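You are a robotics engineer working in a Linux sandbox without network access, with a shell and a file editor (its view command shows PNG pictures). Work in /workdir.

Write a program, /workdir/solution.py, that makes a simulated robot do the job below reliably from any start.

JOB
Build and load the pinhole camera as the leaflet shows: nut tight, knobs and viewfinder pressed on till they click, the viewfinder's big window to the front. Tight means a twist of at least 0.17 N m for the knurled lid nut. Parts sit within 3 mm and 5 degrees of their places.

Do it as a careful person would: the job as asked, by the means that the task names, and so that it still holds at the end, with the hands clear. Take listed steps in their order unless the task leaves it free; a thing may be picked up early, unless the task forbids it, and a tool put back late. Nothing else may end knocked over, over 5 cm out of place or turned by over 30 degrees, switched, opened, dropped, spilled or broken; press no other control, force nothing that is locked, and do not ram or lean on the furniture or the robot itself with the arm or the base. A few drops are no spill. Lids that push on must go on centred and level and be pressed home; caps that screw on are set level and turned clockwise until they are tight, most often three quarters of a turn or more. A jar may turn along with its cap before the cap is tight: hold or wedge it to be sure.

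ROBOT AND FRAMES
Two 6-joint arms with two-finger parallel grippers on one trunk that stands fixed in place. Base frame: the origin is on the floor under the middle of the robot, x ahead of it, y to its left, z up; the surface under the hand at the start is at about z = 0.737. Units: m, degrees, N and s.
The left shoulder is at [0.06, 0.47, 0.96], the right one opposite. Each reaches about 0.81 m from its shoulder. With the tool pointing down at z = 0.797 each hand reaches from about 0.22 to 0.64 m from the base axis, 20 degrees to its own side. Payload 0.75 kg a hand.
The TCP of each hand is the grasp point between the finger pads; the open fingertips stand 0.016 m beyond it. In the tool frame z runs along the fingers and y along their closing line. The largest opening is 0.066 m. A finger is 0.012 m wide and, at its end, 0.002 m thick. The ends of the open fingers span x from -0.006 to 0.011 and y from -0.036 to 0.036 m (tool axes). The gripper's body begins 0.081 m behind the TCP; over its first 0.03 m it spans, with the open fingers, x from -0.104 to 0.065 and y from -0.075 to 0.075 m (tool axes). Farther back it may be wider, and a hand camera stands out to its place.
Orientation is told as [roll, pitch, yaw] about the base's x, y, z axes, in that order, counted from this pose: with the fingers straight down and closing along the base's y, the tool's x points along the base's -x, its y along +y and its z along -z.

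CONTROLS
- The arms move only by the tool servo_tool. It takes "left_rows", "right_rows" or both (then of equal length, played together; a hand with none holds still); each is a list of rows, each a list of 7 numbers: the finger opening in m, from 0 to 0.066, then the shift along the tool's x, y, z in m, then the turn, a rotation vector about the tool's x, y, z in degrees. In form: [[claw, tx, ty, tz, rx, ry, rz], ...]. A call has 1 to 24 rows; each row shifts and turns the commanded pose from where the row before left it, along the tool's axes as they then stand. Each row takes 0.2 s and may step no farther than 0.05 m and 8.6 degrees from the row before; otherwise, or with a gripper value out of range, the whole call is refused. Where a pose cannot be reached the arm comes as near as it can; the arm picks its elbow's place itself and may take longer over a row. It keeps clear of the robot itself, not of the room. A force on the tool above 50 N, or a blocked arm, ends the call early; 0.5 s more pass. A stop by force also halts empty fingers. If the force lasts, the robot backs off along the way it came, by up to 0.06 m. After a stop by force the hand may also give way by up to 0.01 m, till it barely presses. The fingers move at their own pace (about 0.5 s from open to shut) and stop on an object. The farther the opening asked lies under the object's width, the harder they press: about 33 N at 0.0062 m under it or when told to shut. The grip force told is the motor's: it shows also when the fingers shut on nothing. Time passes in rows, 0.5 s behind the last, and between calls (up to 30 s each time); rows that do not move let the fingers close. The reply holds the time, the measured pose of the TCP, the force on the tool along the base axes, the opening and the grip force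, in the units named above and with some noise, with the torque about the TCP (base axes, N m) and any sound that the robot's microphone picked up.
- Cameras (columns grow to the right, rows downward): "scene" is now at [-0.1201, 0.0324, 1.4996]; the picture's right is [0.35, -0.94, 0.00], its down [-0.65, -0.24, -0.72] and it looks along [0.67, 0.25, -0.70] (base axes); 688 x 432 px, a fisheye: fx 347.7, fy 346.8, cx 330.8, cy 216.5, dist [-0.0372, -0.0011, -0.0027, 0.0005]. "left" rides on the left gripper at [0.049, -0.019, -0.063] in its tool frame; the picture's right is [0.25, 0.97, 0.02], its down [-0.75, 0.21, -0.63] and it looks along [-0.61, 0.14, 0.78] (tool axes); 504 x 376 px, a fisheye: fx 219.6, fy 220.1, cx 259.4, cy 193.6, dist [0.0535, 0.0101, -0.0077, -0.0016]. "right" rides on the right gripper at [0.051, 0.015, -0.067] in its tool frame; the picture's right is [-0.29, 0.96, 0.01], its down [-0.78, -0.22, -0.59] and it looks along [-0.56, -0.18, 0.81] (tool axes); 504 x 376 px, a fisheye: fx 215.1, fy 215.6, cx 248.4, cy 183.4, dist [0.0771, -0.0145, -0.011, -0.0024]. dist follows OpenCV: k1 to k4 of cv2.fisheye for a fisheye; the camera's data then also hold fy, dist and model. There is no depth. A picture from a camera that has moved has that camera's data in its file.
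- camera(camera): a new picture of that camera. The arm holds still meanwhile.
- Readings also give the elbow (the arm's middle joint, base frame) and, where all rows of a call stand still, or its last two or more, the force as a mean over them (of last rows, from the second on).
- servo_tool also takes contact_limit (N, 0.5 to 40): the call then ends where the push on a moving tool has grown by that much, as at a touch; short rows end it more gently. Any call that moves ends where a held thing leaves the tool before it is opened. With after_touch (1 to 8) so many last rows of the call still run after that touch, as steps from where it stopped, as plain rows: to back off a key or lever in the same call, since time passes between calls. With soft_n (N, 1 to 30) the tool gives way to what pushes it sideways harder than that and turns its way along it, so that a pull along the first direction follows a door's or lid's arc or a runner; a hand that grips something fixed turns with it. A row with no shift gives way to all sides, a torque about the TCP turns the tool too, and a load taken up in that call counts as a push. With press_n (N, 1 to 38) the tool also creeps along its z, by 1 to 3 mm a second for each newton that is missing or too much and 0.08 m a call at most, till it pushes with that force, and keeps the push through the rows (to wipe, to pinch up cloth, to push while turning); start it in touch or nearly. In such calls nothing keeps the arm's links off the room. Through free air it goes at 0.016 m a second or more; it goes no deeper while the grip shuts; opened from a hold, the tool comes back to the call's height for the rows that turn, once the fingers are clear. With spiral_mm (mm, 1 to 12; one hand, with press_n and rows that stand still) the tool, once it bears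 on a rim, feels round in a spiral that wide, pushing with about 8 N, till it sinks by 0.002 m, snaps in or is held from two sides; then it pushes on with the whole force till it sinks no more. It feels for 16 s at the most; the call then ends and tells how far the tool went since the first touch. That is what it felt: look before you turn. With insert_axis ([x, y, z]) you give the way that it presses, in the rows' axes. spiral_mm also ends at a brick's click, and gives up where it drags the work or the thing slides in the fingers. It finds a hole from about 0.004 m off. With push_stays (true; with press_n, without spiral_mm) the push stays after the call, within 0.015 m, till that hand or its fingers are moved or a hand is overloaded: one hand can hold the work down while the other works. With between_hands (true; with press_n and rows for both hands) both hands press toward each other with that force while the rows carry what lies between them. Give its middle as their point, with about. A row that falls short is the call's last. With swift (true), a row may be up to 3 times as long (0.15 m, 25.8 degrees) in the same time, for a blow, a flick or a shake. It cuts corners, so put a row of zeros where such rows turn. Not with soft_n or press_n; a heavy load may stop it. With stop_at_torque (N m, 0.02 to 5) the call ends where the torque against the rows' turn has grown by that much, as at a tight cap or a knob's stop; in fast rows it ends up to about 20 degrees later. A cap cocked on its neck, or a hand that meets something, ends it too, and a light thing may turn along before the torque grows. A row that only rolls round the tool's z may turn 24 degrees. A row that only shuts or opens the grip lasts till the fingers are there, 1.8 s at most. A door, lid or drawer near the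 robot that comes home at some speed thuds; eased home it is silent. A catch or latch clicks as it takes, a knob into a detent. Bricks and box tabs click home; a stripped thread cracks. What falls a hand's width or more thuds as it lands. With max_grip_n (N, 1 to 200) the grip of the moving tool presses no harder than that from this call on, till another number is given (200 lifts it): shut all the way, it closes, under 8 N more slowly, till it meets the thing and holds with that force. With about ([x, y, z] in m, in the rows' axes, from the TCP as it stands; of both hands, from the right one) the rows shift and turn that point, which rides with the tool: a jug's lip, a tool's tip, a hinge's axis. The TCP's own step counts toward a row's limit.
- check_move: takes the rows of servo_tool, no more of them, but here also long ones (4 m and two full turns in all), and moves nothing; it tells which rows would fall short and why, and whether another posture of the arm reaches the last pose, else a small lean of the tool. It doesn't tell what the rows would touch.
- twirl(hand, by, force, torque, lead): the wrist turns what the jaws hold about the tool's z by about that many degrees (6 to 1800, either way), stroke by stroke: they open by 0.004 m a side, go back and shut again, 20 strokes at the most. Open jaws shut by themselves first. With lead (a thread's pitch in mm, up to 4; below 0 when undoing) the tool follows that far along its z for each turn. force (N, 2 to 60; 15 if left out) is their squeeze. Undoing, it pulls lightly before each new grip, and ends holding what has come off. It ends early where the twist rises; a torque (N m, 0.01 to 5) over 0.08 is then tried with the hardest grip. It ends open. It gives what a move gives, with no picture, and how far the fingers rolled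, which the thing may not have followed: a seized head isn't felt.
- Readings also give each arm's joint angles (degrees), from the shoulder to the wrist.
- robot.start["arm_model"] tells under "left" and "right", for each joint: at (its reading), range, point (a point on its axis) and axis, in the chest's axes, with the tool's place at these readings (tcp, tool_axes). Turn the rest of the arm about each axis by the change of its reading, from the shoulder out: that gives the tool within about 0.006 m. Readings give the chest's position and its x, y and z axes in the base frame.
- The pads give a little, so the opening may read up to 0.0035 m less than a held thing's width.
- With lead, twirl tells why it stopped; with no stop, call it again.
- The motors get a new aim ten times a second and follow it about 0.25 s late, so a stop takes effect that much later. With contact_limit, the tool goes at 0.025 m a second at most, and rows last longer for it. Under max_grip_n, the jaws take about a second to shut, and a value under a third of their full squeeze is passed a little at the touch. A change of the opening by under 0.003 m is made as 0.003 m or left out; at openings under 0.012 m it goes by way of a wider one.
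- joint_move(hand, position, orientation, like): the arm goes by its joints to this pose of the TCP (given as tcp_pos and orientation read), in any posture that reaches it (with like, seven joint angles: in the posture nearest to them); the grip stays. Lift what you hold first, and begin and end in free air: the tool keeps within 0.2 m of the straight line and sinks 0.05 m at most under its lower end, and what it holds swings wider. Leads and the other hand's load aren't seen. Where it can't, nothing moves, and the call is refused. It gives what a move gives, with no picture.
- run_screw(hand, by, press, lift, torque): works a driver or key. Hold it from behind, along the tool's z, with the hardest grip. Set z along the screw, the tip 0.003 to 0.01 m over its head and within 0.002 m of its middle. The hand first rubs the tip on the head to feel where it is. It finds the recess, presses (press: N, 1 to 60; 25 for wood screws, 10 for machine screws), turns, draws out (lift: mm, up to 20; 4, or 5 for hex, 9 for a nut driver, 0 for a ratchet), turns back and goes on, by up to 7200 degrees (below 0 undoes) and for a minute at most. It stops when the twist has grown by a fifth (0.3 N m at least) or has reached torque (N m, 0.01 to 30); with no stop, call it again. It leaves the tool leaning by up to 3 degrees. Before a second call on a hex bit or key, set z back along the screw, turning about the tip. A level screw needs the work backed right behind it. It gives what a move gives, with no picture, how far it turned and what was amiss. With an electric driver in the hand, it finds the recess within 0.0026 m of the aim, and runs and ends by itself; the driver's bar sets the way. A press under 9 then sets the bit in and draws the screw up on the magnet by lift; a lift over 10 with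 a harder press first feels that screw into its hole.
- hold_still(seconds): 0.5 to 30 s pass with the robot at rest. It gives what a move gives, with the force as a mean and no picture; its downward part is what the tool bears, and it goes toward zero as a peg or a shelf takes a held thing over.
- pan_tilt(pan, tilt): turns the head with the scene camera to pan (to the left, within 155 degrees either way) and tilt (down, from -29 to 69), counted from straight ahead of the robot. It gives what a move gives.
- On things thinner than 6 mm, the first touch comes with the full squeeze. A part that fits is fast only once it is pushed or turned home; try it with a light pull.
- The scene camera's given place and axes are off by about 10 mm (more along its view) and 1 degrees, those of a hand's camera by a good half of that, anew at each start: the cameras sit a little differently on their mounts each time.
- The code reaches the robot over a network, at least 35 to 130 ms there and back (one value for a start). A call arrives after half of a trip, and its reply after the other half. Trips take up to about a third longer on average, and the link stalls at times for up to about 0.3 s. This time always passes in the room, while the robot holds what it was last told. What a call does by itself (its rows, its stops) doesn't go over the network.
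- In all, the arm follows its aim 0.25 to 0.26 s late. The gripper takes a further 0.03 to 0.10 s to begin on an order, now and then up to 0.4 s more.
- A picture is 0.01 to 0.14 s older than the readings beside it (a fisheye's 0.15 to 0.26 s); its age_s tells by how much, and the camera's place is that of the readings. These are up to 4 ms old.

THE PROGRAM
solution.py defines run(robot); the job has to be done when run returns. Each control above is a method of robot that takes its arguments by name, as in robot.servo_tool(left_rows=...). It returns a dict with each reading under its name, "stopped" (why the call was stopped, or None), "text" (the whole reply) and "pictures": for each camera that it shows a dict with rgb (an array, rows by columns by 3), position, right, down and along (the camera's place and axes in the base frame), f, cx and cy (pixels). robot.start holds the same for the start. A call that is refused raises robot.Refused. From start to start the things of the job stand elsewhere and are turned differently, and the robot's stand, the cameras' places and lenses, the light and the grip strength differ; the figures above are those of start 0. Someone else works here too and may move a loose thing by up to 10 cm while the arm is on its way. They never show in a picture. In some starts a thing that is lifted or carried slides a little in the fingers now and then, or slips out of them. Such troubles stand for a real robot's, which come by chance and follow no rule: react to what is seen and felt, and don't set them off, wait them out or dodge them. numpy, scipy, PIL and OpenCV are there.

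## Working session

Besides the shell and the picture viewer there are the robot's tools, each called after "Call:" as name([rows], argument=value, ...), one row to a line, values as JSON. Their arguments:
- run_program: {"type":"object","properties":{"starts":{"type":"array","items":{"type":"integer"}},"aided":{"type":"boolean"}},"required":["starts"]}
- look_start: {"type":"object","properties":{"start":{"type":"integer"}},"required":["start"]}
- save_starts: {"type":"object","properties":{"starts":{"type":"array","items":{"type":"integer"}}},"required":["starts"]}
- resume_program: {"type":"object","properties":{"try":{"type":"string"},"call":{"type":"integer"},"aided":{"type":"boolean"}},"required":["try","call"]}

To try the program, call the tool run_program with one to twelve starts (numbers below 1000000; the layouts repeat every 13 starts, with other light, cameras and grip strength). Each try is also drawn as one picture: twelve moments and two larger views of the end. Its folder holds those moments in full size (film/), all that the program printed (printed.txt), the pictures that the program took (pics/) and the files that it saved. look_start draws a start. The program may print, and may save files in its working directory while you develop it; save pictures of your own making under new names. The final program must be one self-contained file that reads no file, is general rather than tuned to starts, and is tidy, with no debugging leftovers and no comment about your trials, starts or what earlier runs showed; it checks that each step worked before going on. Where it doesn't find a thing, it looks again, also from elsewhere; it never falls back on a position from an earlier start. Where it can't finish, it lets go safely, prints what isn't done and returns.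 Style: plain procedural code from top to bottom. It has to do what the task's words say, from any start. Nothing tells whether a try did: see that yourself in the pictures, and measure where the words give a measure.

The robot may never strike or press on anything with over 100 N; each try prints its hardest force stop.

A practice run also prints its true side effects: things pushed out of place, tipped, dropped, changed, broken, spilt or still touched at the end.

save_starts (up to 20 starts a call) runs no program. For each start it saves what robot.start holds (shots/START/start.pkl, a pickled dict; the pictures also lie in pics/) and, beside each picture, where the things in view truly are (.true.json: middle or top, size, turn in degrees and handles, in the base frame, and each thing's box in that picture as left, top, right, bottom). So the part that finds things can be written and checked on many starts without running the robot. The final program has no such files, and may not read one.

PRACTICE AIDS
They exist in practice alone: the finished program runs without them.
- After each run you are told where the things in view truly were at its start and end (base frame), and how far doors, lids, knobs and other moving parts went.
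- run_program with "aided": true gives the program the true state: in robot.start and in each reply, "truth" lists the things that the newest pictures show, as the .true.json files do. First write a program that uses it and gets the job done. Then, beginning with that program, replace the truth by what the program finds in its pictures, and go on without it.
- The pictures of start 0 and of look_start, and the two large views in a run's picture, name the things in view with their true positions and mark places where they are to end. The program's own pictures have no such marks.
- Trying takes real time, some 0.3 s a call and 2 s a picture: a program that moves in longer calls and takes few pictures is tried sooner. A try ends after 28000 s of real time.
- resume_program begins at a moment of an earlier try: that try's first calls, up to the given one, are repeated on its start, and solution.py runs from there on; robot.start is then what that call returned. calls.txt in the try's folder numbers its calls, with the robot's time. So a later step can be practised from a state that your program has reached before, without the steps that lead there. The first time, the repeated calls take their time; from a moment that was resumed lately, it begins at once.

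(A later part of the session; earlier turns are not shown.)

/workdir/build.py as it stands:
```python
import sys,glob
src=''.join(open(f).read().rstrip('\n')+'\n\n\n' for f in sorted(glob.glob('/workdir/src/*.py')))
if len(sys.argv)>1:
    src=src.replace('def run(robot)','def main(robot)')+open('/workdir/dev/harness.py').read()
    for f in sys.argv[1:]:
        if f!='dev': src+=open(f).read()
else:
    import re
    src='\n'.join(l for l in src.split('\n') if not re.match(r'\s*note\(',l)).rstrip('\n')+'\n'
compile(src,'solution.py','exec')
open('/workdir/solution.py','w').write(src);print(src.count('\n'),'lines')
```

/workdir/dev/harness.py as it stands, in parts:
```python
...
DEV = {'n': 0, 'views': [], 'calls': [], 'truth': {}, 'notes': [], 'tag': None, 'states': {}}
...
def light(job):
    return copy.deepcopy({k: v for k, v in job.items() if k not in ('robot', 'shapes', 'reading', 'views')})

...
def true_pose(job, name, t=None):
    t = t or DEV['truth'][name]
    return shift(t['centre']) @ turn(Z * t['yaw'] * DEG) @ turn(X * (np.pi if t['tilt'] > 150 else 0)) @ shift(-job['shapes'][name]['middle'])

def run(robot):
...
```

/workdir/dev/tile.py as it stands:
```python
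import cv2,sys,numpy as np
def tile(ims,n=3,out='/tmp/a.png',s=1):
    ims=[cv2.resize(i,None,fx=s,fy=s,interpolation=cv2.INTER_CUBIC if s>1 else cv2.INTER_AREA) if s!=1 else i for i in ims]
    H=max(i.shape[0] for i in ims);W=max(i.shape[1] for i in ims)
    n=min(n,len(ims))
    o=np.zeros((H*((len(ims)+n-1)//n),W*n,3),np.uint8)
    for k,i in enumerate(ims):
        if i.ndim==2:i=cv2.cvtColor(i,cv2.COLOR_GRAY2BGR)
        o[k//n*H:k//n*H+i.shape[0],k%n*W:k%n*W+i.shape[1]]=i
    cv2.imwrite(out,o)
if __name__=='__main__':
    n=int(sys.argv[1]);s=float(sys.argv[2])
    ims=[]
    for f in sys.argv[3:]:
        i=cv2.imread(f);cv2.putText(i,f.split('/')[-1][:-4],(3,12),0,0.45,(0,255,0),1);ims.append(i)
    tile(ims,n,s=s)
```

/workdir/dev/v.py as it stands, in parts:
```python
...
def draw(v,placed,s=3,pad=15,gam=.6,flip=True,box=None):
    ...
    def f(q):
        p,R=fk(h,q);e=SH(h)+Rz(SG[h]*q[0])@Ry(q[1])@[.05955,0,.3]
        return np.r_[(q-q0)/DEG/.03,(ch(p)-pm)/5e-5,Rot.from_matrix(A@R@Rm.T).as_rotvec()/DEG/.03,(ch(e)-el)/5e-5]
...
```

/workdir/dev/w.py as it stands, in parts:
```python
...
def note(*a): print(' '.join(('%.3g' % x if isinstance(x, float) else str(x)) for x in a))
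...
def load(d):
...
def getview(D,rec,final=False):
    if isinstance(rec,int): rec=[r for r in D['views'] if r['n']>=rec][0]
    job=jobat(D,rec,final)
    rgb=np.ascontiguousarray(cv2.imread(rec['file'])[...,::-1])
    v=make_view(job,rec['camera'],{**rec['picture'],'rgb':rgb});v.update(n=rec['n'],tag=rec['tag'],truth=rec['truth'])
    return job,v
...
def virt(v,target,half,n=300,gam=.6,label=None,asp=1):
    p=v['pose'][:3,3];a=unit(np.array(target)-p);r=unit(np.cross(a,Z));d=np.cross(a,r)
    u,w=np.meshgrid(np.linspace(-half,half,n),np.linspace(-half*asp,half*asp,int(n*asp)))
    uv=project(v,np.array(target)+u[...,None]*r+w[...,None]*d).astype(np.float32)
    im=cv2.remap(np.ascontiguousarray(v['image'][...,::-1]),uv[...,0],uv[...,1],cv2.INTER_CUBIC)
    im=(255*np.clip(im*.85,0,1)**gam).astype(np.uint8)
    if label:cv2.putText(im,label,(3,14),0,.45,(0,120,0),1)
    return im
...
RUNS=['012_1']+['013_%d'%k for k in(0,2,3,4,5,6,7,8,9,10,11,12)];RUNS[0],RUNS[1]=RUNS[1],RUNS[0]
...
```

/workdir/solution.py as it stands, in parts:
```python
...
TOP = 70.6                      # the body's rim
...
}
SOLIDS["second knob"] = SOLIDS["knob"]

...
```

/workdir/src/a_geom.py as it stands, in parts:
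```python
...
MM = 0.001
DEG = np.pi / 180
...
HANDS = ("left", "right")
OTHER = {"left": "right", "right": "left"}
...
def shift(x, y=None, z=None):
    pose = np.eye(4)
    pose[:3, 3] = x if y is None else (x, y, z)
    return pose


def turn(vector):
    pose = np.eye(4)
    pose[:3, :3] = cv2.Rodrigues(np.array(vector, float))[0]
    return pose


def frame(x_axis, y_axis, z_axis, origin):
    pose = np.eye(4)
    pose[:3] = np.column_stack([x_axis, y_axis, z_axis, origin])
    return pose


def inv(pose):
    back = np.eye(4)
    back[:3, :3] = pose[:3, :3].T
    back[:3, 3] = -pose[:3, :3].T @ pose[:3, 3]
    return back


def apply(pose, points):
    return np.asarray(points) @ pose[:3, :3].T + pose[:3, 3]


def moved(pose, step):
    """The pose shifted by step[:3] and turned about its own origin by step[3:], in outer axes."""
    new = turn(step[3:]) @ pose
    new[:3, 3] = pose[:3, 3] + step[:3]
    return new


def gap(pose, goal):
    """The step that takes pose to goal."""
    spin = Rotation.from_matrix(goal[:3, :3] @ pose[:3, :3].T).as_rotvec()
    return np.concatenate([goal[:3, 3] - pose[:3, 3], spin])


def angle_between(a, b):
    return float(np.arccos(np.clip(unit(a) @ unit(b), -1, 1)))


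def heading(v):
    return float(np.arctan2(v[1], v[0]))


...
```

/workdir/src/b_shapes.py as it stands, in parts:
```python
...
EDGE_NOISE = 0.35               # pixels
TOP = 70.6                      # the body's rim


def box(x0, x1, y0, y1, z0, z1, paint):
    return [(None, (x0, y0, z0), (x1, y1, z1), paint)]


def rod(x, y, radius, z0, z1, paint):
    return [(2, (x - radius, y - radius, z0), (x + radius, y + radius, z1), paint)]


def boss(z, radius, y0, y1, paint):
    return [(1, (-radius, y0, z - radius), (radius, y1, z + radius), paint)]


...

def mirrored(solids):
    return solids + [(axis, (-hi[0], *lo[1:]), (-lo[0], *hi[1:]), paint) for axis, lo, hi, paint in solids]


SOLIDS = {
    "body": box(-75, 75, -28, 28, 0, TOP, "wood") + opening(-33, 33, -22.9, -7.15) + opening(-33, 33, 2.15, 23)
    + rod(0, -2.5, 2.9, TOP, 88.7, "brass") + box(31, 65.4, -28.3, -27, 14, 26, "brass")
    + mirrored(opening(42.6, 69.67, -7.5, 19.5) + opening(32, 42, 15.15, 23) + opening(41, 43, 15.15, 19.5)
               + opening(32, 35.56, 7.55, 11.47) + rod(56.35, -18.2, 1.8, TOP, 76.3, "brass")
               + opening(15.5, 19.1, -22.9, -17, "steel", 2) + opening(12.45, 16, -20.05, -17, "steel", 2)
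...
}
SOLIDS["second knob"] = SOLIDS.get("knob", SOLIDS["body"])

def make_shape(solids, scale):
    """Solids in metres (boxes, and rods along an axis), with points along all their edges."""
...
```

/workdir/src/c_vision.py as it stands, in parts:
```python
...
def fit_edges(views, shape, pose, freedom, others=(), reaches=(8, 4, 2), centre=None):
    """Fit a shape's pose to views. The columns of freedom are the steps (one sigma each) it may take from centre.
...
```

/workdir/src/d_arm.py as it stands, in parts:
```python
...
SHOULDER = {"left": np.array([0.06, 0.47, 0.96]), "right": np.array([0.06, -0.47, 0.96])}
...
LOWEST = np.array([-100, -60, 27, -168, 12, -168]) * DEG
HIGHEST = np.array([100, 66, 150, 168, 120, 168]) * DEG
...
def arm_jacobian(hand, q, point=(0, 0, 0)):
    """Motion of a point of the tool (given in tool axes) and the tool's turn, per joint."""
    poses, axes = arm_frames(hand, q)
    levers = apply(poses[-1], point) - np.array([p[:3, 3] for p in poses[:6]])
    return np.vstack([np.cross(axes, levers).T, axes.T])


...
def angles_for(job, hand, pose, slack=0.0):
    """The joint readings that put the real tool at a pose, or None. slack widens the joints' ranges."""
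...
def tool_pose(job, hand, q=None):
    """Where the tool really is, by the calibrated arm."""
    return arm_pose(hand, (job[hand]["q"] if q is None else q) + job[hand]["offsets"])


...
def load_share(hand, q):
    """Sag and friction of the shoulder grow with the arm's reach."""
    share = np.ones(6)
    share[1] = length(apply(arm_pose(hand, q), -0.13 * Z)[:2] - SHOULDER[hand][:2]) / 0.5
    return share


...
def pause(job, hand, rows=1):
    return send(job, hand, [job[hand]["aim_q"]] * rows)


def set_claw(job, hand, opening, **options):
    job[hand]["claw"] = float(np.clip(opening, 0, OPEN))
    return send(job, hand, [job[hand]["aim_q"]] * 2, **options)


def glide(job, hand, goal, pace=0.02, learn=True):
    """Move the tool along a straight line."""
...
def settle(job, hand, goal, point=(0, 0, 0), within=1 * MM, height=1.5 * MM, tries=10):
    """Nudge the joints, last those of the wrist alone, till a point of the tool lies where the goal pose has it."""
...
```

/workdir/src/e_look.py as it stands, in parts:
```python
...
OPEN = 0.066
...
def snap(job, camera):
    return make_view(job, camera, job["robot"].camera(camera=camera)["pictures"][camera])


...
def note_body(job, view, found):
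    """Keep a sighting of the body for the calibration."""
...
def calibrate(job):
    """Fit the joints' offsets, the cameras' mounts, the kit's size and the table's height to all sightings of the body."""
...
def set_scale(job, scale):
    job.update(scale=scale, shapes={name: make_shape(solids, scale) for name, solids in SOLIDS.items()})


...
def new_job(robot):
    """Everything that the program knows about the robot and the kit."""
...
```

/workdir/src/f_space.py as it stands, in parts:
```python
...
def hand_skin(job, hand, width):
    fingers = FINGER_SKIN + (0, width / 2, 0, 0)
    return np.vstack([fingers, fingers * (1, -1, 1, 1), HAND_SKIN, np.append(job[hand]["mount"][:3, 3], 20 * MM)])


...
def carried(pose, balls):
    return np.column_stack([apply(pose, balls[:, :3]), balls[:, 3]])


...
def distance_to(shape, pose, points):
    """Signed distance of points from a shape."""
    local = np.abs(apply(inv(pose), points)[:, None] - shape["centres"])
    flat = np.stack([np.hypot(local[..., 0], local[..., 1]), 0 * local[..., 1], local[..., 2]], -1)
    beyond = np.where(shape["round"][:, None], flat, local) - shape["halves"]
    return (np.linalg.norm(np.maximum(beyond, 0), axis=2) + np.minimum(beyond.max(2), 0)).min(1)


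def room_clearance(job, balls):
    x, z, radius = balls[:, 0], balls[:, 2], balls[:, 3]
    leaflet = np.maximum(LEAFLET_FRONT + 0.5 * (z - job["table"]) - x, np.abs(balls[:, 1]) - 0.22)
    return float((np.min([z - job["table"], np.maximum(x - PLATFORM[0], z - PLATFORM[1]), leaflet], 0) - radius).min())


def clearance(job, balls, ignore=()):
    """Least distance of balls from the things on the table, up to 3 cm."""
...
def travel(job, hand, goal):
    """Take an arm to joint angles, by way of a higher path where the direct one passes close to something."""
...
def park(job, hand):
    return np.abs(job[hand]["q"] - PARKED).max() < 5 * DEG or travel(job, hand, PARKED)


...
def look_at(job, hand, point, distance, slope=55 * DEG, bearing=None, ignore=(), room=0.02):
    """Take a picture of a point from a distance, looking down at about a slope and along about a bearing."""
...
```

```bash
cd /workdir && python3 - <<'E'
s=open('src/b_shapes.py').read()
s=s.replace("#PARTS\n",'''    "film": REEL_ENDS + rod(0, 0, 11.7, 2, 60, "yellow") + rod(0, 0, 11.8, 21.5, 40.5, "green"),
    "spool": REEL_ENDS + rod(0, 0, 6.4, 2, 60, "black"),
    "mask": mirrored(box(28.4, 35, -1.5, 1.5, 0, 64, "black")) + box(-35, 35, -1.5, 1.5, 60.5, 64, "black")
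    + box(-35, 35, -1.5, 1.5, 0, 3.5, "black"),
    "plate": box(-15, 15, -0.8, 0.8, 0, 64, "brass") + boss(32, 5.8, -1, 1, "black"),
    "shutter": box(-13, 13, -2, 2, 0, 68, "red") + boss(51.6, 3.8, -7, -2, "brass"),
    "lid": box(-75, 75, -28, 28, 0, LID, "beech") + rod(-29, 0, 3.3, LID, 13, "brass") + lid_hole(0, -2.55, 3.2)
    + mirrored(lid_hole(56, 5.85, 3.5) + lid_hole(56, -18.1, 2.55)),
    "nut": rod(0, 0, 11.1, 0, 11.5, "brass") + rod(0, 0, 3.2, -0.02, 11.52, "hollow"),
    "knob": rod(0, 0, 3.2, 0, 15, "chrome") + rod(0, 0, 7, 15, 17.7, "black") + rod(0, 0, 11, 17.7, 28, "black"),
    "finder": box(-8.85, 8.85, -13, 13, 7.7, 21, "chrome") + box(-8.8, 8.8, -12.9, 12.9, 0, 7.7, "chrome")
    + box(-7.5, 7.5, -13.2, -12, 8.8, 19.3, "black") + boss(13.8, 3.1, 12, 13.2, "black"),
    "slide holder": box(-45, 45, -62, 62, 0, 16, "oak"),
    "knob holder": box(-42, 42, -18, 18, 0, 18, "oak"),
''').replace('SOLIDS.get("knob", SOLIDS["body"])','SOLIDS["knob"]')
s=s.replace("SOLIDS = {",'REEL_ENDS = rod(0, 0, 12.45, 0, 2, "black") + rod(0, 0, 12.45, 60, 62, "black") + rod(0, 0, 5.3, 61, 62.02, "hollow")\nSOLIDS = {')
s=s.replace("def mirrored",'''def lid_hole(x, y, radius):
    return rod(x, y, radius, -0.02, LID + 0.02, "shade")


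def mirrored''').replace("# the body's rim\n","# the body's rim\nLID = 6.5                       # the lid's thickness\n")
a=s.index('    "table"');b=s.index('}\nCOLOURS')
s=s[:a]+'''    "table": (0.92, 0.92, 0.92), "wood": (0.44, 0.32, 0.23), "hollow": (0.06, 0.04, 0.02), "brass": (0.6, 0.43, 0.12),
    "pale": (0.73, 0.6, 0.47), "steel": (0.25, 0.24, 0.24), "black": (0.18, 0.18, 0.18), "yellow": (0.79, 0.62, 0.14),
    "green": (0.25, 0.4, 0.29), "red": (0.5, 0.19, 0.17), "beech": (0.86, 0.71, 0.53), "oak": (0.68, 0.54, 0.37),
    "chrome": (0.7, 0.7, 0.7), "shade": (0.26, 0.18, 0.08),
'''+s[b:]
open('src/b_shapes.py','w').write(s)
E
cat > /tmp/t.py <<'E'
exec(open('/workdir/dev/w.py').read())
G=pickle.load(open('/tmp/G.pkl','rb'));ims=[]
F=np.diag([.002,.002,.002,.01,.01,.02])
for r,n in(('013_7','nut'),('013_0','second knob'),('013_12','finder'),('013_7','shutter'),('013_7','lid')):
    D=load(r);P,s=G[r]
    for rec in [x for x in D['views'] if x['tag']==n]:
        job,v=getview(D,rec,True);f=fit_edges([v],job['shapes'][n],P[n],F)
        im=draw(v,[(job['shapes'][n],f['pose'])],8,6);k=330/max(im.shape[:2]);ims.append(cv2.resize(im,None,fx=k,fy=k,interpolation=cv2.INTER_AREA))
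        if n=='lid':ims.append(virt(v,apply(f['pose'],(-.04,0,.006)),.04,330))
tile(ims,6)
E
python3 /tmp/t.py
```

```text
(no output)
```

View /tmp/a.png

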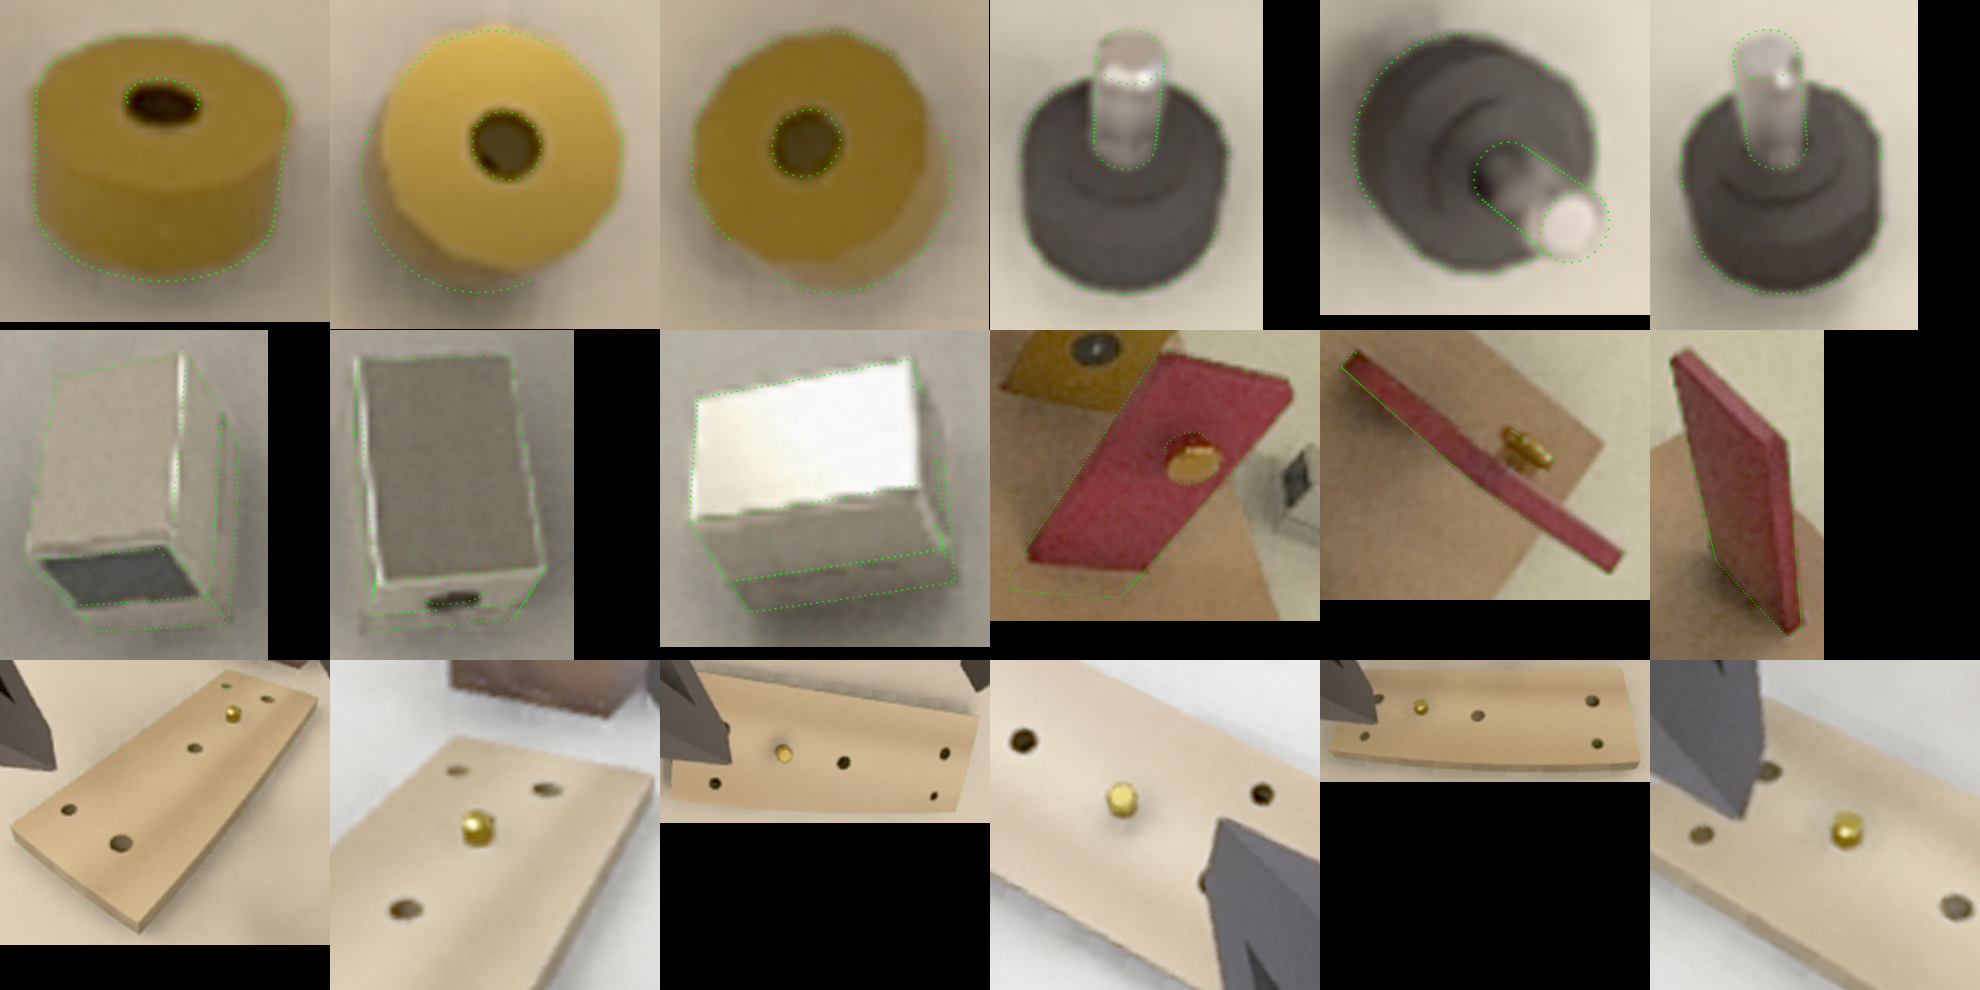

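```bash
cd /workdir && ls src dev
cp /tmp/G.pkl dev/G.pkl; cat > /tmp/t.py <<'E'
exec(open('/workdir/dev/w.py').read())
G=pickle.load(open('/tmp/G.pkl','rb'));ims=[]
F=np.diag([.002,.002,.003,.01,.01,.02])
S=SOLIDS['lid']
for t in (5,6,6.5,7,7.5,8,8.5):
    LID=t;S=box(-75, 75, -28, 28, 0, LID, "beech") + rod(-29, 0, 3.3, LID, 13, "brass") + lid_hole(0, -2.55, 3.2)+ mirrored(lid_hole(56, 5.85, 3.5) + lid_hole(56, -18.1, 2.55));o=[]
    for r in('013_7','013_5','013_8','013_4','013_10'):
        D=load(r);P,s=G[r]
        for rec in [x for x in D['views'] if x['tag']=='lid']:
            job,v=getview(D,rec,True);f=fit_edges([v],make_shape(S,s),P['lid'],F);o.append((f['share'],(f['pose'][2,3]-job['table'])/MM))
    print(t,np.mean(o,0).round(3).tolist())
E
python3 /tmp/t.py
```

```text
dev:
base0.py
crop.py
exp_collect.py
gt.py
harness.py
parts.py
plot.py
show.py
tile.py
v.py
w.py

src:
a_geom.py
b_shapes.py
c_vision.py
d_arm.py
e_look.py
f_space.py
5 [0.835, 3.166]
6 [0.86, 2.024]
6.5 [0.872, 1.391]
7 [0.883, 0.716]
7.5 [0.889, 0.179]
8 [0.893, -0.412]
8.5 [0.894, -1.041]
```

```bash
cd /workdir && sed -i 's/^LID = 6.5 /LID = 8.0 /' src/b_shapes.py && cat > /tmp/t.py <<'E'
exec(open('/workdir/dev/w.py').read())
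# stiffness and sag from the collection logs
R=[]
for r in RUNS[2:9]:
  D=load(r)
  for h in HANDS:
    rows=[]
    for rec in D['views'][3:]:
        if rec['camera']!=h:continue
        a=rec['job'][h];rd=[c for c in D['calls'] if c[0]==rec['n']-1][0][3]
        tau=arm_jacobian(h,a['q']).T@np.r_[rd[h+'_force'],rd[h+'_ft_torque']]
        rows.append(np.r_[(a['aim_q']-a['q'])/DEG,tau,a['torques'][:3],a['way'],load_share(h,a['q'])[1]])
    rows=np.array(rows);print(r,h,rows[:,:6].mean(0),rec['job'][h]['play']/DEG);R.append(rows-rows.mean(0))
R=np.vstack(R)
for j in range(6):
    x=R[:,j];y=R[:,12+j] if j<3 else R[:,6+j];w=R[:,15+j]
    print(j,'lead per way %.2f'%(x@w/(w@w)),'tau per way %.2f'%(y@w/(w@w)),'K %.0f'%(-(y@w)/(x@w)/DEG),'res lead %.2f tau %.2f'%(np.std(x-w*(x@w)/(w@w)),np.std(y-w*(y@w)/(w@w))))
E
python3 /tmp/t.py
```

```text
013_2 left [-0.04 -0.83 -0.11 -0.04 -0.12  0.1 ] [0.11 1.11 0.37 0.13 0.18 0.15]
013_2 right [-0.   -0.8  -0.46 -0.05  0.03 -0.02] [0.14 1.18 0.42 0.15 0.22 0.21]
013_3 left [-0.02 -0.34 -0.48  0.09  0.07 -0.01] [0.16 1.1  0.56 0.15 0.1  0.1 ]
013_3 right [-0.04 -0.9  -0.56  0.05  0.08 -0.09] [0.12 1.25 0.51 0.2  0.23 0.14]
013_4 left [-0.   -0.52 -0.28 -0.01 -0.11  0.06] [0.13 1.24 0.42 0.14 0.1  0.17]
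013_4 right [-0.02 -0.78 -0.15  0.03 -0.08 -0.05] [0.13 1.23 0.41 0.24 0.15 0.24]
013_5 left [ 0.05 -0.61 -0.51  0.02  0.07  0.09] [0.14 1.25 0.28 0.13 0.27 0.09]
013_5 right [-0.01 -1.16 -0.3   0.13 -0.12 -0.18] [0.11 1.19 0.41 0.27 0.1  0.21]
013_6 left [ 0.   -0.84 -0.52  0.07  0.01 -0.12] [0.15 1.19 0.32 0.1  0.19 0.11]
013_6 right [-0.01 -0.97 -0.41  0.02 -0.11 -0.09] [0.18 1.16 0.42 0.15 0.23 0.24]
013_7 left [ 0.04 -0.6  -0.42  0.07 -0.   -0.07] [0.11 1.19 0.49 0.16 0.17 0.18]
013_7 right [-0.02 -0.99  0.01  0.1  -0.22 -0.01] [0.1  1.07 0.47 0.13 0.26 0.18]
013_8 left [-0.02 -0.42 -0.01 -0.04 -0.13  0.09] [0.18 1.15 0.37 0.14 0.19 0.18]
013_8 right [-0.03 -0.97 -0.09  0.   -0.27  0.02] [0.11 1.05 0.36 0.24 0.21 0.16]
0 lead per way 0.12 tau per way -0.21 K 102 res lead 0.08 tau 0.33
1 lead per way 1.19 tau per way -3.10 K 149 res lead 0.28 tau 0.49
2 lead per way 0.39 tau per way -1.48 K 215 res lead 0.36 tau 0.79
3 lead per way 0.16 tau per way 0.08 K -27 res lead 0.24 tau 0.36
4 lead per way 0.16 tau per way 1.73 K -633 res lead 0.27 tau 2.75
5 lead per way 0.14 tau per way -0.01 K 6 res lead 0.26 tau 0.05
```

```bash
cd /workdir && cat > src/h_grasp.py <<'E'
# ---------------------------------------------------------------- choosing how to hold a part

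PAD = np.array([3, 0, 15.4]) * MM                # the middle of the fingertips, in tool axes
ALL_ROUND = [(np.cos(a), np.sin(a), 0) for a in np.arange(0, 180, 15) * DEG]
GRIPS = {       # pinched point (mm), closing lines, width (mm), how far the tips reach past the point (mm), drawback
    "body": [((0, -2.5, 80), ALL_ROUND, 6, 6, 0)],
    "film": [((0, 0, 59), ALL_ROUND, 25, 6, 0), ((0, 0, 25), ALL_ROUND, 23.5, 6, 1)],
    "spool": [((0, 0, 61), ALL_ROUND, 25, 6, 0), ((0, 0, 25), ALL_ROUND, 13, 6, 1)],
    "mask": [((x, 0, 60), [Y], 3, 7, 0) for x in (-29, 29)] + [((x, 0, 25), [X], 6.6, 0.5, 3) for x in (-31.7, 31.7)],
    "plate": [((0, 0, 59), [Y], 1.6, 6, 0), ((0, 0, 25), [X], 30, 0, 3)],
    "shutter": [((0, 0, 63), [Y], 4, 4.5, 0), ((0, 0, 62), [X], 26, 5, 0.5), ((0, 0, 28), [X], 26, 1, 2)],
    "lid": [((x, 0, 5), [Y], 56, 3, 0.01 * abs(x)) for x in (-60, -28, 28, 60)] + [((-29, 0, 11.5), ALL_ROUND, 6.6, 2, 2)],
    "nut": [((0, 0, 6), ALL_ROUND, 22, 3, 0)],
    "knob": [((0, 0, 23), ALL_ROUND, 22, 4, 0), ((0, 0, 7), ALL_ROUND, 6.4, 4, 0.2)],
    "finder": [((0, 0, 13), [X], 18, 5, 0), ((0, 0, 13), [Y], 26, 5, 0.1), ((0, 0, 10.5), [Z], 21, 3, 1)],
}
GRIPS["second knob"] = GRIPS["knob"]
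SEATS = {       # place in the body (mm), height over it at which the part enters (mm), equal ways round
    "mask": ((0, 9.5, 6), 64.6, 2), "plate": ((0, -21.5, 6), 64.6, 2), "shutter": ((0, -30.55, 18), 52.6, 1),
    "film": ((-56.1, 6, 6), 64.6, 24), "spool": ((56.1, 6, 6), 64.6, 24), "lid": ((0, 0, TOP), 20.4, 1),
    "nut": ((0, -2.5, TOP + LID), 12.4, 24), "knob": ((-56.05, 5.9, TOP + LID - 15), 15, 24),
    "second knob": ((56.05, 5.9, TOP + LID - 15), 15, 24), "finder": ((-29, 0, TOP + LID), 6, 1),
}
DROPPED_IN = ("mask", "plate", "shutter", "film", "spool")      # these slide the last of their way by their own weight
MOST_LEAN = 52 * DEG


def lean_of(pose):
    return angle_between(pose[:3, 2], -Z)


def all_grasps(job, name):
    """Every way to pinch a part: the tool's pose in the part's frame, the width pinched, and a drawback."""
    grasps = []
    for point, closings, width, past, drawback in GRIPS[name]:
        for closing in np.vstack([closings, np.negative(closings)]):
            first = Y if abs(closing[2]) > 0.5 else -Z
            start = frame(np.cross(closing, first), closing, first, np.array(point) * job["scale"] * MM)
            for askew in (0,) if len(closings) > 1 else (0, -5, 5, -10, 10):
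                for angle in np.arange(0, 360, 7.5):
                    pose = start @ turn(Y * angle * DEG) @ turn(X * askew * DEG) @ shift(past * MM * Z - PAD)
                    grasps.append({"pose": pose, "width": width * job["scale"] * MM, "drawback": drawback + 0.15 * abs(askew)})
    return grasps


def posture_cost(job, hand, pose, rise):
    """How awkward it is for an arm to work at a pose and up to a height over it (inf if it cannot)."""
    cost = 0.0
    for height in (0, rise):
        q = angles_for(job, hand, shift(height * Z) @ pose)
        if q is None:
            return np.inf
        to_limit = np.minimum(q - LOWEST, HIGHEST - q) / (np.array([10, 10, 20, 30, 25, 20]) * DEG)
        cost = max(cost, 0.6 * np.clip(1 - to_limit, 0, 1).max() + 0.15 * abs(q[3]) + 0.03 * abs(q[5]))
    return cost


def hand_room(job, hand, pose, width, name):
    """The room that a hand at a pose leaves to all but one part; the wider parts of the hand count with a margin."""
    balls = hand_skin(job, hand, width)
    balls[:, 3] += np.clip(0.08 * (PAD[2] - balls[:, 2]), 0, 5 * MM)
    balls = carried(pose, balls)
    return min(clearance(job, balls, (name,)), room_clearance(job, balls[balls[:, 3] > 2 * MM]))


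def crowding_cost(room):
    return np.inf if room < 0 else max(0.0, 1 - room / (5 * MM))


def fits_round(job, hand, name, grasp):
    balls = carried(grasp["pose"], hand_skin(job, hand, grasp["width"] + 3 * MM))
    return (distance_to(job["shapes"][name], np.eye(4), balls[:, :3]) - balls[:, 3]).min() > -2.5 * MM


def pick_options(job, hand, name, pose):
    """The grasps with which a hand can reach a part at a pose, with their costs, cheapest first."""
    options = []
    for grasp in all_grasps(job, name):
        tool = pose @ grasp["pose"]
        if lean_of(tool) < MOST_LEAN:
            options.append((grasp["drawback"] + 1.5 * lean_of(tool) + posture_cost(job, hand, tool, 0.03), grasp))
    return sorted([option for option in options if option[0] < np.inf], key=lambda option: option[0])


def pick_opening(job, hand, name, pose, grasp):
    """The opening with which to come down on a part, and the cost of the crowding there."""
    if not fits_round(job, hand, name, grasp):
        return np.inf, OPEN
    openings = [(extra, min(OPEN, grasp["width"] + spare * MM)) for extra, spare in ((0, 22), (0.15, 14), (0.5, 8))]
    return min((extra + crowding_cost(hand_room(job, hand, pose @ grasp["pose"], width, name)), width) for extra, width in openings)


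def seat_poses(job, name):
    """The equally good poses of a part in the body's frame."""
    place, _, ways = SEATS[name]
    poses = [shift(np.array(place) * job["scale"] * MM) @ turn(Z * 2 * np.pi * k / ways) for k in range(ways)]
    if name == "nut":
        poses += [pose @ shift(2 * job["shapes"][name]["middle"]) @ turn(X * np.pi) for pose in poses]
    return poses


def best_seating(job, hand, name, grasp):
    """The cheapest way to bring a part so held to its seat: cost, seat pose in the body's frame, height of release."""
    rise = SEATS[name][1] * job["scale"] * MM + 0.012
    options = []
    for seat in seat_poses(job, name):
        tool = job["places"]["body"] @ seat @ grasp["pose"]
        if lean_of(tool) < (MOST_LEAN if name in DROPPED_IN else 9 * DEG if name == "nut" else 20 * DEG):
            options.append((lean_of(tool) + posture_cost(job, hand, tool, rise), seat, tool))
    best = (np.inf, None, 0.0)
    for cost, seat, tool in sorted(options, key=lambda option: option[0]):
        for drop in np.array((0, 3, 6, 9, 12, 15, 18, 22, 27, 33) if name in DROPPED_IN else (0, 2)) * MM:
            if cost + 25 * drop < best[0] and hand_room(job, hand, shift(drop * Z) @ tool, release_opening(grasp["width"]), name) > MM:
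                best = (cost + 25 * drop, seat, drop)
    return best


def release_opening(width):
    return float(np.clip(width + 7 * MM, 0.0125, OPEN))


def plan_grasp(job, name, pose, then_seat=True, hands=HANDS):
    """The best hand, grasp and opening for picking a part up at a pose and, if asked, seating it. None if there is none."""
    least, plan = np.inf, None
    for hand in hands:
        for cost, grasp in pick_options(job, hand, name, pose):
            if cost > least - 0.1:
                break
            crowding, opening = pick_opening(job, hand, name, pose, grasp)
            cost += crowding
            if then_seat and cost < least:
                cost += best_seating(job, hand, name, grasp)[0] if grasp["drawback"] < 2 else np.inf
            if cost < least:
                least, plan = cost, {**grasp, "hand": hand, "opening": opening, "cost": cost}
    return plan
E
cat > src/i_handle.py <<'E'
# ---------------------------------------------------------------- picking up and setting down

def freedom(pose, shifts, turns, about=(0, 0, 0), axes=np.eye(3)):
    """Steps (mm and degrees, along given axes) that a pose may take; the turns are about a point of its own frame."""
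    lever = -pose[:3, :3] @ about
    steps = [np.append(axis * size * MM, 0 * X) for axis, size in zip(axes.T, shifts)]
    return np.array(steps + [np.append(np.cross(axis, lever), axis) * size * DEG for axis, size in zip(axes.T, turns)]).T


def surroundings(job, name):
    """All other things, as (shape, pose) pairs."""
    held = {job[hand]["holds"]: tool_pose(job, hand) @ job[hand]["held"] for hand in HANDS if job[hand]["holds"]}
    return [(job["shapes"][other], pose) for other, pose in {**job["places"], **held}.items() if other != name]


def refit(job, views, name, pose, steps, enough=0.7, tries=8):
    """The best fit of a thing's edges near a pose, from several starts if the first is poor."""
    best = None
    for guess in np.random.default_rng(1).normal(size=(tries, steps.shape[1])) * np.linspace(0, 1.5, tries)[:, None] ** 0.5:
        found = fit_edges(views, job["shapes"][name], moved(pose, steps @ guess), steps, surroundings(job, name), (10, 6, 3, 2), pose)
        if best is None or found["share"] > best["share"] + 0.02:
            best = found
        if best["share"] > enough:
            break
    return best


def update_place(job, views, name, spread=4):
    """Fit a resting thing near its known place, and keep the fit if it is good."""
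    pose = job["places"][name]
    tilt = 2 if name in SLIDES else 0.4
    found = refit(job, views, name, pose, freedom(pose, (spread, spread, 1.2), (tilt, tilt, spread)))
    note("  place", name, found["share"], found["count"], gap(pose, found["pose"])[:3] / MM, gap(pose, found["pose"])[3:] / DEG)
    if found["share"] > SEEN:
        job["places"][name] = found["pose"]
    return found["share"] > SEEN


def update_held(job, views, hand):
    """Fit the pose of the held part in the fingers, and keep the fit if it is good."""
    arm, tool = job[hand], tool_pose(job, hand)
    pose = tool @ arm["held"]
    steps = freedom(pose, (2.5, 0.4, 1.5), (2.5, 3, 1), apply(inv(arm["held"]), PAD - 4 * MM * Z), tool[:3, :3])
    found = refit(job, views, arm["holds"], pose, steps, 0.6)
    note("  held", arm["holds"], found["share"], found["count"], gap(arm["held"], inv(tool) @ found["pose"])[:3] / MM, gap(arm["held"], inv(tool) @ found["pose"])[3:] / DEG)
    if found["share"] > 0.8 * SEEN:
        arm["held"] = inv(tool) @ found["pose"]
    return found["share"] > 0.8 * SEEN


def squeezed(held, grasp):
    """The pose in the tool that a part takes when the pads centre and square it."""
    pinch = apply(grasp["pose"], PAD)
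    closing = held[:3, :3] @ grasp["pose"][:3, 1]
    return shift(apply(held, pinch) * (1, 0, 1)) @ turn(np.cross(closing, Y)) @ shift(-apply(held, pinch)) @ held


def close_on(job, hand, name, grasp, pose):
    """Shut the fingers on a part at a pose. Gives whether they hold it."""
    arm = job[hand]
    set_claw(job, hand, 0)
    pause(job, hand, 2)
    note("  closed", name, arm["width"] / MM, grasp["width"] / MM, gap(inv(grasp["pose"]), inv(tool_pose(job, hand)) @ pose)[:3] / MM)
    if abs(arm["width"] + 1.5 * MM - grasp["width"]) > 4 * MM:
        return False
    arm.update(holds=name, held=squeezed(inv(tool_pose(job, hand)) @ pose, grasp), held_width=grasp["width"], grip_width=arm["width"])
    job["places"].pop(name, None)
    return True


def rise(job, hand, height):
    return glide(job, hand, shift(height * Z) @ tool_pose(job, hand), 0.01)


def pick(job, name, plan):
    """Pick a part up as planned, checking its place from just above. Gives whether the hand holds it."""
    hand = plan["hand"]
    park(job, OTHER[hand])
    planned = job["places"][name]
    if not travel(job, hand, angles_for(job, hand, shift(0.03 * Z) @ planned @ plan["pose"])):
        return False
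    if not update_place(job, [snap(job, hand)], name):
        return False
    pose = job["places"][name]
    goal = pose @ plan["pose"]
    set_claw(job, hand, plan["opening"])
    glide(job, hand, shift(0.018 * Z) @ goal, 0.008)
    settle(job, hand, shift(0.018 * Z) @ goal, PAD, 1.2 * MM, 3 * MM, 5)
    glide(job, hand, shift(2 * MM * Z) @ goal, 0.005)
    settle(job, hand, goal, PAD, 1.2 * MM, 0.9 * MM, 6)
    taken = close_on(job, hand, name, plan, pose)
    if not taken:
        set_claw(job, hand, plan["opening"])
    rise(job, hand, 0.012 if name == "body" else 0.03)
    return taken


def let_go(job, hand, height=0.035):
    """Open the fingers a little, lift the hand clear and open it wide."""
    arm = job[hand]
    set_claw(job, hand, release_opening(arm["held_width"]))
    arm["holds"] = None
    rise(job, hand, height)
    set_claw(job, hand, OPEN)


def set_down(job, hand, pose):
    """Stand the held thing on the table at a pose."""
    arm = job[hand]
    name, goal = arm["holds"], pose @ inv(arm["held"])
    above = angles_for(job, hand, shift(0.012 * Z) @ goal, 5 * DEG)
    if above is None or not travel(job, hand, above):
        return False
    settle(job, hand, shift(0.008 * Z) @ goal, PAD, 2 * MM, 2 * MM, 3)
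    glide(job, hand, shift(-3 * MM * Z) @ goal, 0.003, learn=False)
    job["places"][name] = shift(gap(goal, tool_pose(job, hand))[:3] * (1, 1, 0)) @ pose
    let_go(job, hand)
    return True


SEEN = 0.45
SLIDES = ("mask", "plate", "shutter")
E
cat > dev/exp_common.py <<'E'
def true_places(job):
    off = np.zeros(3)
    for n in DEV['truth']:
        if n in job['shapes'] and n != 'leaflet' and n not in job['places'] and n not in job['fitted'] and n not in [job[h]['holds'] for h in HANDS]:
            job['places'][n] = true_pose(job, n)

def seek_body(job, view, sig):
    rng = np.random.default_rng(0); best = None
    for k in range(40):
        T0 = moved(job['places']['body'], np.r_[rng.normal(0, sig, 3), 0, 0, 0] * (k > 0))
        f = fit_edges([view], job['shapes']['body'], T0, np.diag([.02] * 3 + [.1] * 3), reaches=(24, 16, 10, 5, 3, 2) if k else (8, 5, 3, 2))
        if best is None or f['share'] > best['share']: best = f
        if f['share'] > .68: break
    return best

def dev_calibrate(job, looks):
    for h in HANDS:
        park(job, OTHER[h]); DEV['tag'] = 'body'
        for k, (b, s, d) in enumerate(looks):
            p = apply(job['places']['body'], (0, 0, .055))
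            v = look_at(job, h, p, d, s * DEG, heading(p - SHOULDER[h]) + b * DEG, ('body',), .03)
            if v is None: note('no view', h, k); continue
            f = seek_body(job, v, .012); true_places(job)
            if f['share'] > .55: note_body(job, v, f); r = calibrate(job)
    note('calibrated', job['scale'], job['table'], float(np.std(r)))

def dev_start(robot):
    job = new_job(robot); true_places(job)
    for h in HANDS: park(job, h)
    robot.pan_tilt(pan=0, tilt=45); snap(job, 'scene'); true_places(job)
    dev_calibrate(job, ((0, 60, .26), (60, 60, .22), (120, 65, .2), (30, 40, .22), (-60, 45, .2), (-120, 65, .2)))
    off = apply(job['places']['body'], np.array([0, -4, 45.5]) * MM * job['scale']) - DEV['truth']['body']['centre']
    for n in job['places']:
        if n != 'body': job['places'][n] = shift(off) @ job['places'][n]
    return job

def checkpoint(job, label):
    DEV['states'][label] = (DEV['n'], light(job), copy.deepcopy(DEV['truth'])); note('CHECKPOINT', label)

def restore(robot, blob):
    import base64, zlib
    n, job, truth = pickle.loads(zlib.decompress(base64.b64decode(blob)))
    DEV['truth'] = truth; job['robot'] = robot; set_scale(job, job['scale']); job['reading'] = robot.start
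    return job

def rel_truth(job, name):
    b, t = DEV['truth']['body'], DEV['truth'][name]
    B = shift(b['centre']) @ turn(Z * b['yaw'] * DEG) @ shift(np.array([0, 4, -45.5]) * MM * job['scale'])
    note('TRUE', name, apply(inv(B), t['centre']) / MM / job['scale'], 'yaw', t['yaw'] - b['yaw'], 'tilt', t['tilt'], 'foot', (t['foot_top_z'][0] - b['foot_top_z'][0]) / MM, 'body', b['centre'], b['yaw'])
E
cat > dev/exp_m1.py <<'E'
def insert(job, hand):
    arm = job[hand]; name = arm['holds']
    cost, seat, drop = best_seating(job, hand, name, {'pose': inv(arm['held']), 'width': arm['held_width']})
    entry = SEATS[name][1] * job['scale'] * MM
    at = lambda h: shift(h * Z) @ job['places']['body'] @ seat @ inv(arm['held'])
    def where():
        e = gap(seat, inv(job['places']['body']) @ tool_pose(job, hand) @ arm['held']); return e[:3] / MM, e[3:] / DEG
    note('seat', name, cost, drop, travel(job, hand, angles_for(job, hand, at(entry + .012), 5 * DEG)))
    for k in range(2):
        v = snap(job, hand); update_held(job, [v], hand); update_place(job, [v], 'body')
        ok = settle(job, hand, at(entry + (.003 if k else .007)), arm['held'][:3, 3], (.5 if k else 1.5) * MM, 1.2 * MM, 16); note(' settled', ok, *where())
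    h = OTHER[hand]; p = apply(job['places']['body'] @ seat, (0, 0, entry)); DEV['tag'] = 'side ' + name
    v = look_at(job, h, p, .17, 25 * DEG, heading(p - SHOULDER[h]) , ('body',), .01)
    pause(job, hand); note(' now', *where())
    for k in range(5):
        glide(job, hand, at(entry - .005), .002, learn=False); note(' down', *where(), arm['torques'][1:3])
        if where()[0][2] * MM < entry - .0025: break
        snap(job, h)
        glide(job, hand, at(entry + .005), .004, learn=False)
        ok = settle(job, hand, at(entry + .0025), arm['held'][:3, 3], .6 * MM, 1.2 * MM, 12); note(' settled', ok, *where())
    else:
        return False
    for z in np.linspace(entry - .005, drop, int((entry - drop) / .012) + 2)[1:]:
        glide(job, hand, at(z), .003, learn=False); note(' in', z / MM, *where(), arm['torques'][1:3])
        if where()[0][2] * MM > z + .008: break
    snap(job, h)
    let_go(job, hand); job['fitted'].append(name); DEV['tag'] = 'after ' + name
    v = snap(job, hand); update_place(job, [v], 'body'); rel_truth(job, name); park(job, h)
    return True

def main(robot):
    job = dev_start(robot)
    plan = plan_grasp(job, 'body', job['places']['body'], False); DEV['tag'] = 'body'
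    note('plan', plan['hand'], plan['cost'], pick(job, 'body', plan))
    h = plan['hand']; v = snap(job, h); update_held(job, [v], h)
    note('set', set_down(job, h, shift(.33, 0, job['table']) @ turn(Z * -75 * DEG)))
    job['stand'] += 1
    dev_calibrate(job, ((0, 70, .19), (100, 70, .16), (-100, 70, .16)))
    for name in ('film', 'spool', 'mask', 'plate', 'shutter', 'lid'):
        checkpoint(job, name); DEV['tag'] = name
        plan = plan_grasp(job, name, job['places'][name])
        if plan is None: note('no plan', name); continue
        note('plan', name, plan['hand'], plan['cost'], lean_of(job['places'][name] @ plan['pose']) / DEG)
        if not pick(job, name, plan): continue
        if not insert(job, plan['hand']): break
    checkpoint(job, 'end')
E
python3 build.py dev/exp_common.py dev/exp_m1.py
```

```text
1293 lines
```

Call:
run_program(starts=[1], aided=true)

```text
start 1: the program ran to its end; ended at 432 s after 228 calls; force stops 0; side effects: pin mask is still touched; picture: runs/014_start1/film.png
truly, at the start (base frame, m): pinhole camera body middle [0.374, 0.069, 0.785], turned -111.0 degrees; film roll middle [0.61, 0.034, 0.771], turned -104.0 degrees; empty spool middle [0.424, -0.004, 0.771], turned 93.0 degrees; frame mask middle [0.632, 0.28, 0.776], turned 83.0 degrees; pinhole plate middle [0.586, 0.286, 0.776], turned -97.0 degrees; shutter slide middle [0.542, 0.292, 0.778], turned -98.0 degrees; camera lid middle [0.652, -0.403, 0.747], turned -11.0 degrees; winding knob middle [0.577, -0.236, 0.758], turned 46.0 degrees; winding knob middle [0.569, -0.28, 0.758], turned 76.0 degrees; viewfinder middle [0.578, 0.203, 0.75], turned -105.0 degrees; slide holder middle [0.588, 0.286, 0.748], turned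 -97.0 degrees; knob holder middle [0.573, -0.258, 0.749], turned -100.0 degrees
truly, at the end (base frame, m): pinhole camera body middle [0.327, 0.002, 0.785], turned -75.0 degrees; film roll middle [0.321, 0.057, 0.783], turned -19.0 degrees; empty spool middle [0.351, -0.05, 0.777], turned 89.0 degrees; frame mask middle [0.342, 0.007, 0.846], turned 106.0 degrees; pinhole plate middle [0.599, 0.285, 0.776], turned -98.0 degrees; shutter slide middle [0.551, 0.292, 0.778], turned -98.0 degrees; camera lid middle [0.652, -0.403, 0.747], turned -11.0 degrees; viewfinder middle [0.578, 0.203, 0.75], turned -105.0 degrees; knob holder middle [0.573, -0.258, 0.749], turned -100.0 degrees; slide holder middle [0.597, 0.285, 0.748], turned -98.0 degrees
```

```bash
cd /workdir && cat > n <<'E'
#!/bin/bash
# ./n 014_1 : compact notes
d=$(ls -d /workdir/runs/${1/_/_start} | tail -1); sed 's/  */ /g; s/\[ /[/g; s/ \]/]/g; s/\([0-9]\.[0-9]\)[0-9]\([] ]\)/\1\2/2g' $d/notes.txt; cat $d/printed.txt
E
chmod +x n; ./n 014_1
```

```text
30 calibrated 1 0.741 0.977
33 place body 0.813 713 [0.03 0.4 -0.1] [-0.1 0.1 -0.0]
41 closed body 5 6 [-0.66 0.2 -0.7]
42 plan left 0.0103 True
43 held body 0.723 404 [-0.18 0.2 -0.0] [0.1 -0.1 0.1]
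51 set True
65 calibrated 0.997 0.741 1.01
65 CHECKPOINT film
65 plan film left 2.54 37.5
68 place film 0.988 121 [-0.19 -0.4 -4.1] [0.0 0.1 -0.]
74 closed film 22.9 24.9 [-0.1 -0.49 0.3]
77 seat film 1.25 0.018 True
78 held film 0.925 237 [0.31 -0.4 -0.2] [0.7 -0.1 -0.0]
78 place body 0.914 107 [-0.83 0.7 -0.1] [0.5 0.4 0.3]
80 settled True [-1.53 -0.5 71.2] [0.3 -0.1 0.1]
81 held film 0.915 239 [-0.01 0.0 0.0] [-0.0 -0.0 0.]
81 place body 0.945 87 [0.14 0.4 -0.5] [0.3 0.0 0.2]
97 settled False [-0.93 -0.1 70.2] [-0.0 -0.4 -0.1]
98 now [-0.93 -0.1 70.2] [-0.0 -0.4 -0.1]
99 down [-1.46 0.7 59.1] [0.2 0.0 0.0] [-2.6 0.5]
100 in 49.1 [-0.79 0.3 47.9] [0.1 0.1 -0.1] [-2.4 -0.4]
101 in 38.7 [-0.11 1.9 37.8] [0.1 0.0 0.0] [-2.1 -2.0]
102 in 28.4 [-0.1 1.47 29.4] [0.2 -0. 0.2] [-2.6 -2.3]
103 in 18 [0.8 1.23 19.4] [0.1 -0.0 0.1] [-2.3 -2.1]
108 place body 0.877 181 [0.02 -0.4 0.5] [-0.4 -0.1 -0.2]
108 TRUE film [-54.66 5.4 43.4] yaw 55 tilt 1 foot 12 body [0.326, 0.002, 0.785] -74
108 CHECKPOINT spool
108 plan spool right 0.64 7.5
111 place spool 0.973 184 [0.85 1.1 -2.5] [0.0 -0.0 0.]
117 closed spool 23.9 24.9 [0.67 -0.2 0.0]
119 seat spool 0.444 0.012 True
120 held spool 0.907 140 [-0.21 -0.7 -1.1] [1. 0.1 -0.0]
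120 place body 0.739 577 [1.8 0.02 0.8] [-0.3 -0.5 -0.3]
124 settled True [-1.33 0.4 72.4] [0.6 -0.2 0.0]
125 held spool 0.908 140 [-0. -0.2 -0.08] [0.2 -0.0 -0.]
125 place body 0.726 548 [-0.57 -0.3 -0.3] [-0.1 0.0 -0.0]
127 settled True [0.17 -0.0 66.9] [0.3 -0.5 0.2]
131 now [0.21 0.1 66.8] [0.3 -0.5 0.1]
132 down [0.54 5.7 64.3] [0.9 0.2 0.0] [-4.8 -4.2]
136 settled True [-0.46 -0.1 66.7] [-0.3 -0.1 -0.1]
137 down [-1.1 2.14 61.5] [0.2 0.1 0.0] [-2.4 -2.1]
138 in 50 [-1.95 2.8 51.3] [0.3 0.0 0.0] [-2.3 -1.9]
139 in 40.5 [-0.77 4.0 42.2] [0.3 0.1 -0.0] [-2.4 -2.0]
140 in 31 [-0.72 2.8 32.1] [0.1 0.2 -0.0] [-2.7 -2.0]
141 in 21.5 [-0.77 2.7 23.6] [0.3 0.2 -0.0] [-2.2 -2.1]
142 in 12 [-0.73 2.6 14.9] [0.4 0.3 -0.0] [-2.2 -2.0]
147 place body 0.725 495 [0.44 -0.1 0.0] [-0.0 0.1 0.3]
147 TRUE spool [56.06 6. 37.4] yaw 164 tilt 0 foot 7 body [0.326, 0.002, 0.785] -74
147 CHECKPOINT mask
147 plan mask left 1.63 5
151 place mask 0.929 249 [0.95 -0.8 -6.0] [0.0 0.2 -1.0]
158 closed mask 2.2 2.99 [0.0 -0.9 0.4]
160 seat mask 0.471 0.015 True
161 held mask 0.179 51 [5.77 -8.1 -2.3] [8.1 -3.9 -0.1]
161 place body 0.898 142 [0.24 0.2 -0.1] [-0.0 -0.3 0.0]
162 settled True [-0.44 -0.6 70.7] [0.1 0.4 0.2]
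163 held mask 0.143 49 [10.16 -6.5 2.3] [6.5 5.3 -0.3]
163 place body 0.891 137 [0.4 -0.05 0.2] [0.0 -0.3 -0.0]
179 settled False [-2.46 -0.0 65.8] [-0.0 1.1 -0.0]
182 now [-2.46 -0.0 65.8] [-0.0 1.1 -0.0]
183 down [2.53 2.1 64.8] [0.1 -0.7 -0.2] [1.7 -1.1]
197 settled False [1.1 0.05 67.6] [-0.4 0.5 0.1]
198 down [2.62 1.8 63.6] [0.1 -0.5 -0.1] [2.6 -2.2]
203 settled True [0.3 0.05 66.4] [-0.1 0.0 -0.2]
204 down [0.21 1.3 63.5] [0.0 0.1 -0.3] [-7.0 -6.4]
208 settled True [0.4 0.04 66.2] [-0.3 0.5 -0.1]
209 down [1.36 1.6 63.7] [0.1 -0.0 -0.2] [1.4 -1.7]
214 settled True [0.64 0.3 66.5] [-0.3 0.6 -0.]
215 down [3.77 2.8 62.6] [0.3 -0.5 -0.3] [3.4 -1.9]
228 settled True [0.59 0.4 66.3] [-0.2 0.3 -0.2]
228 CHECKPOINT end
228 cpu 16.7
```

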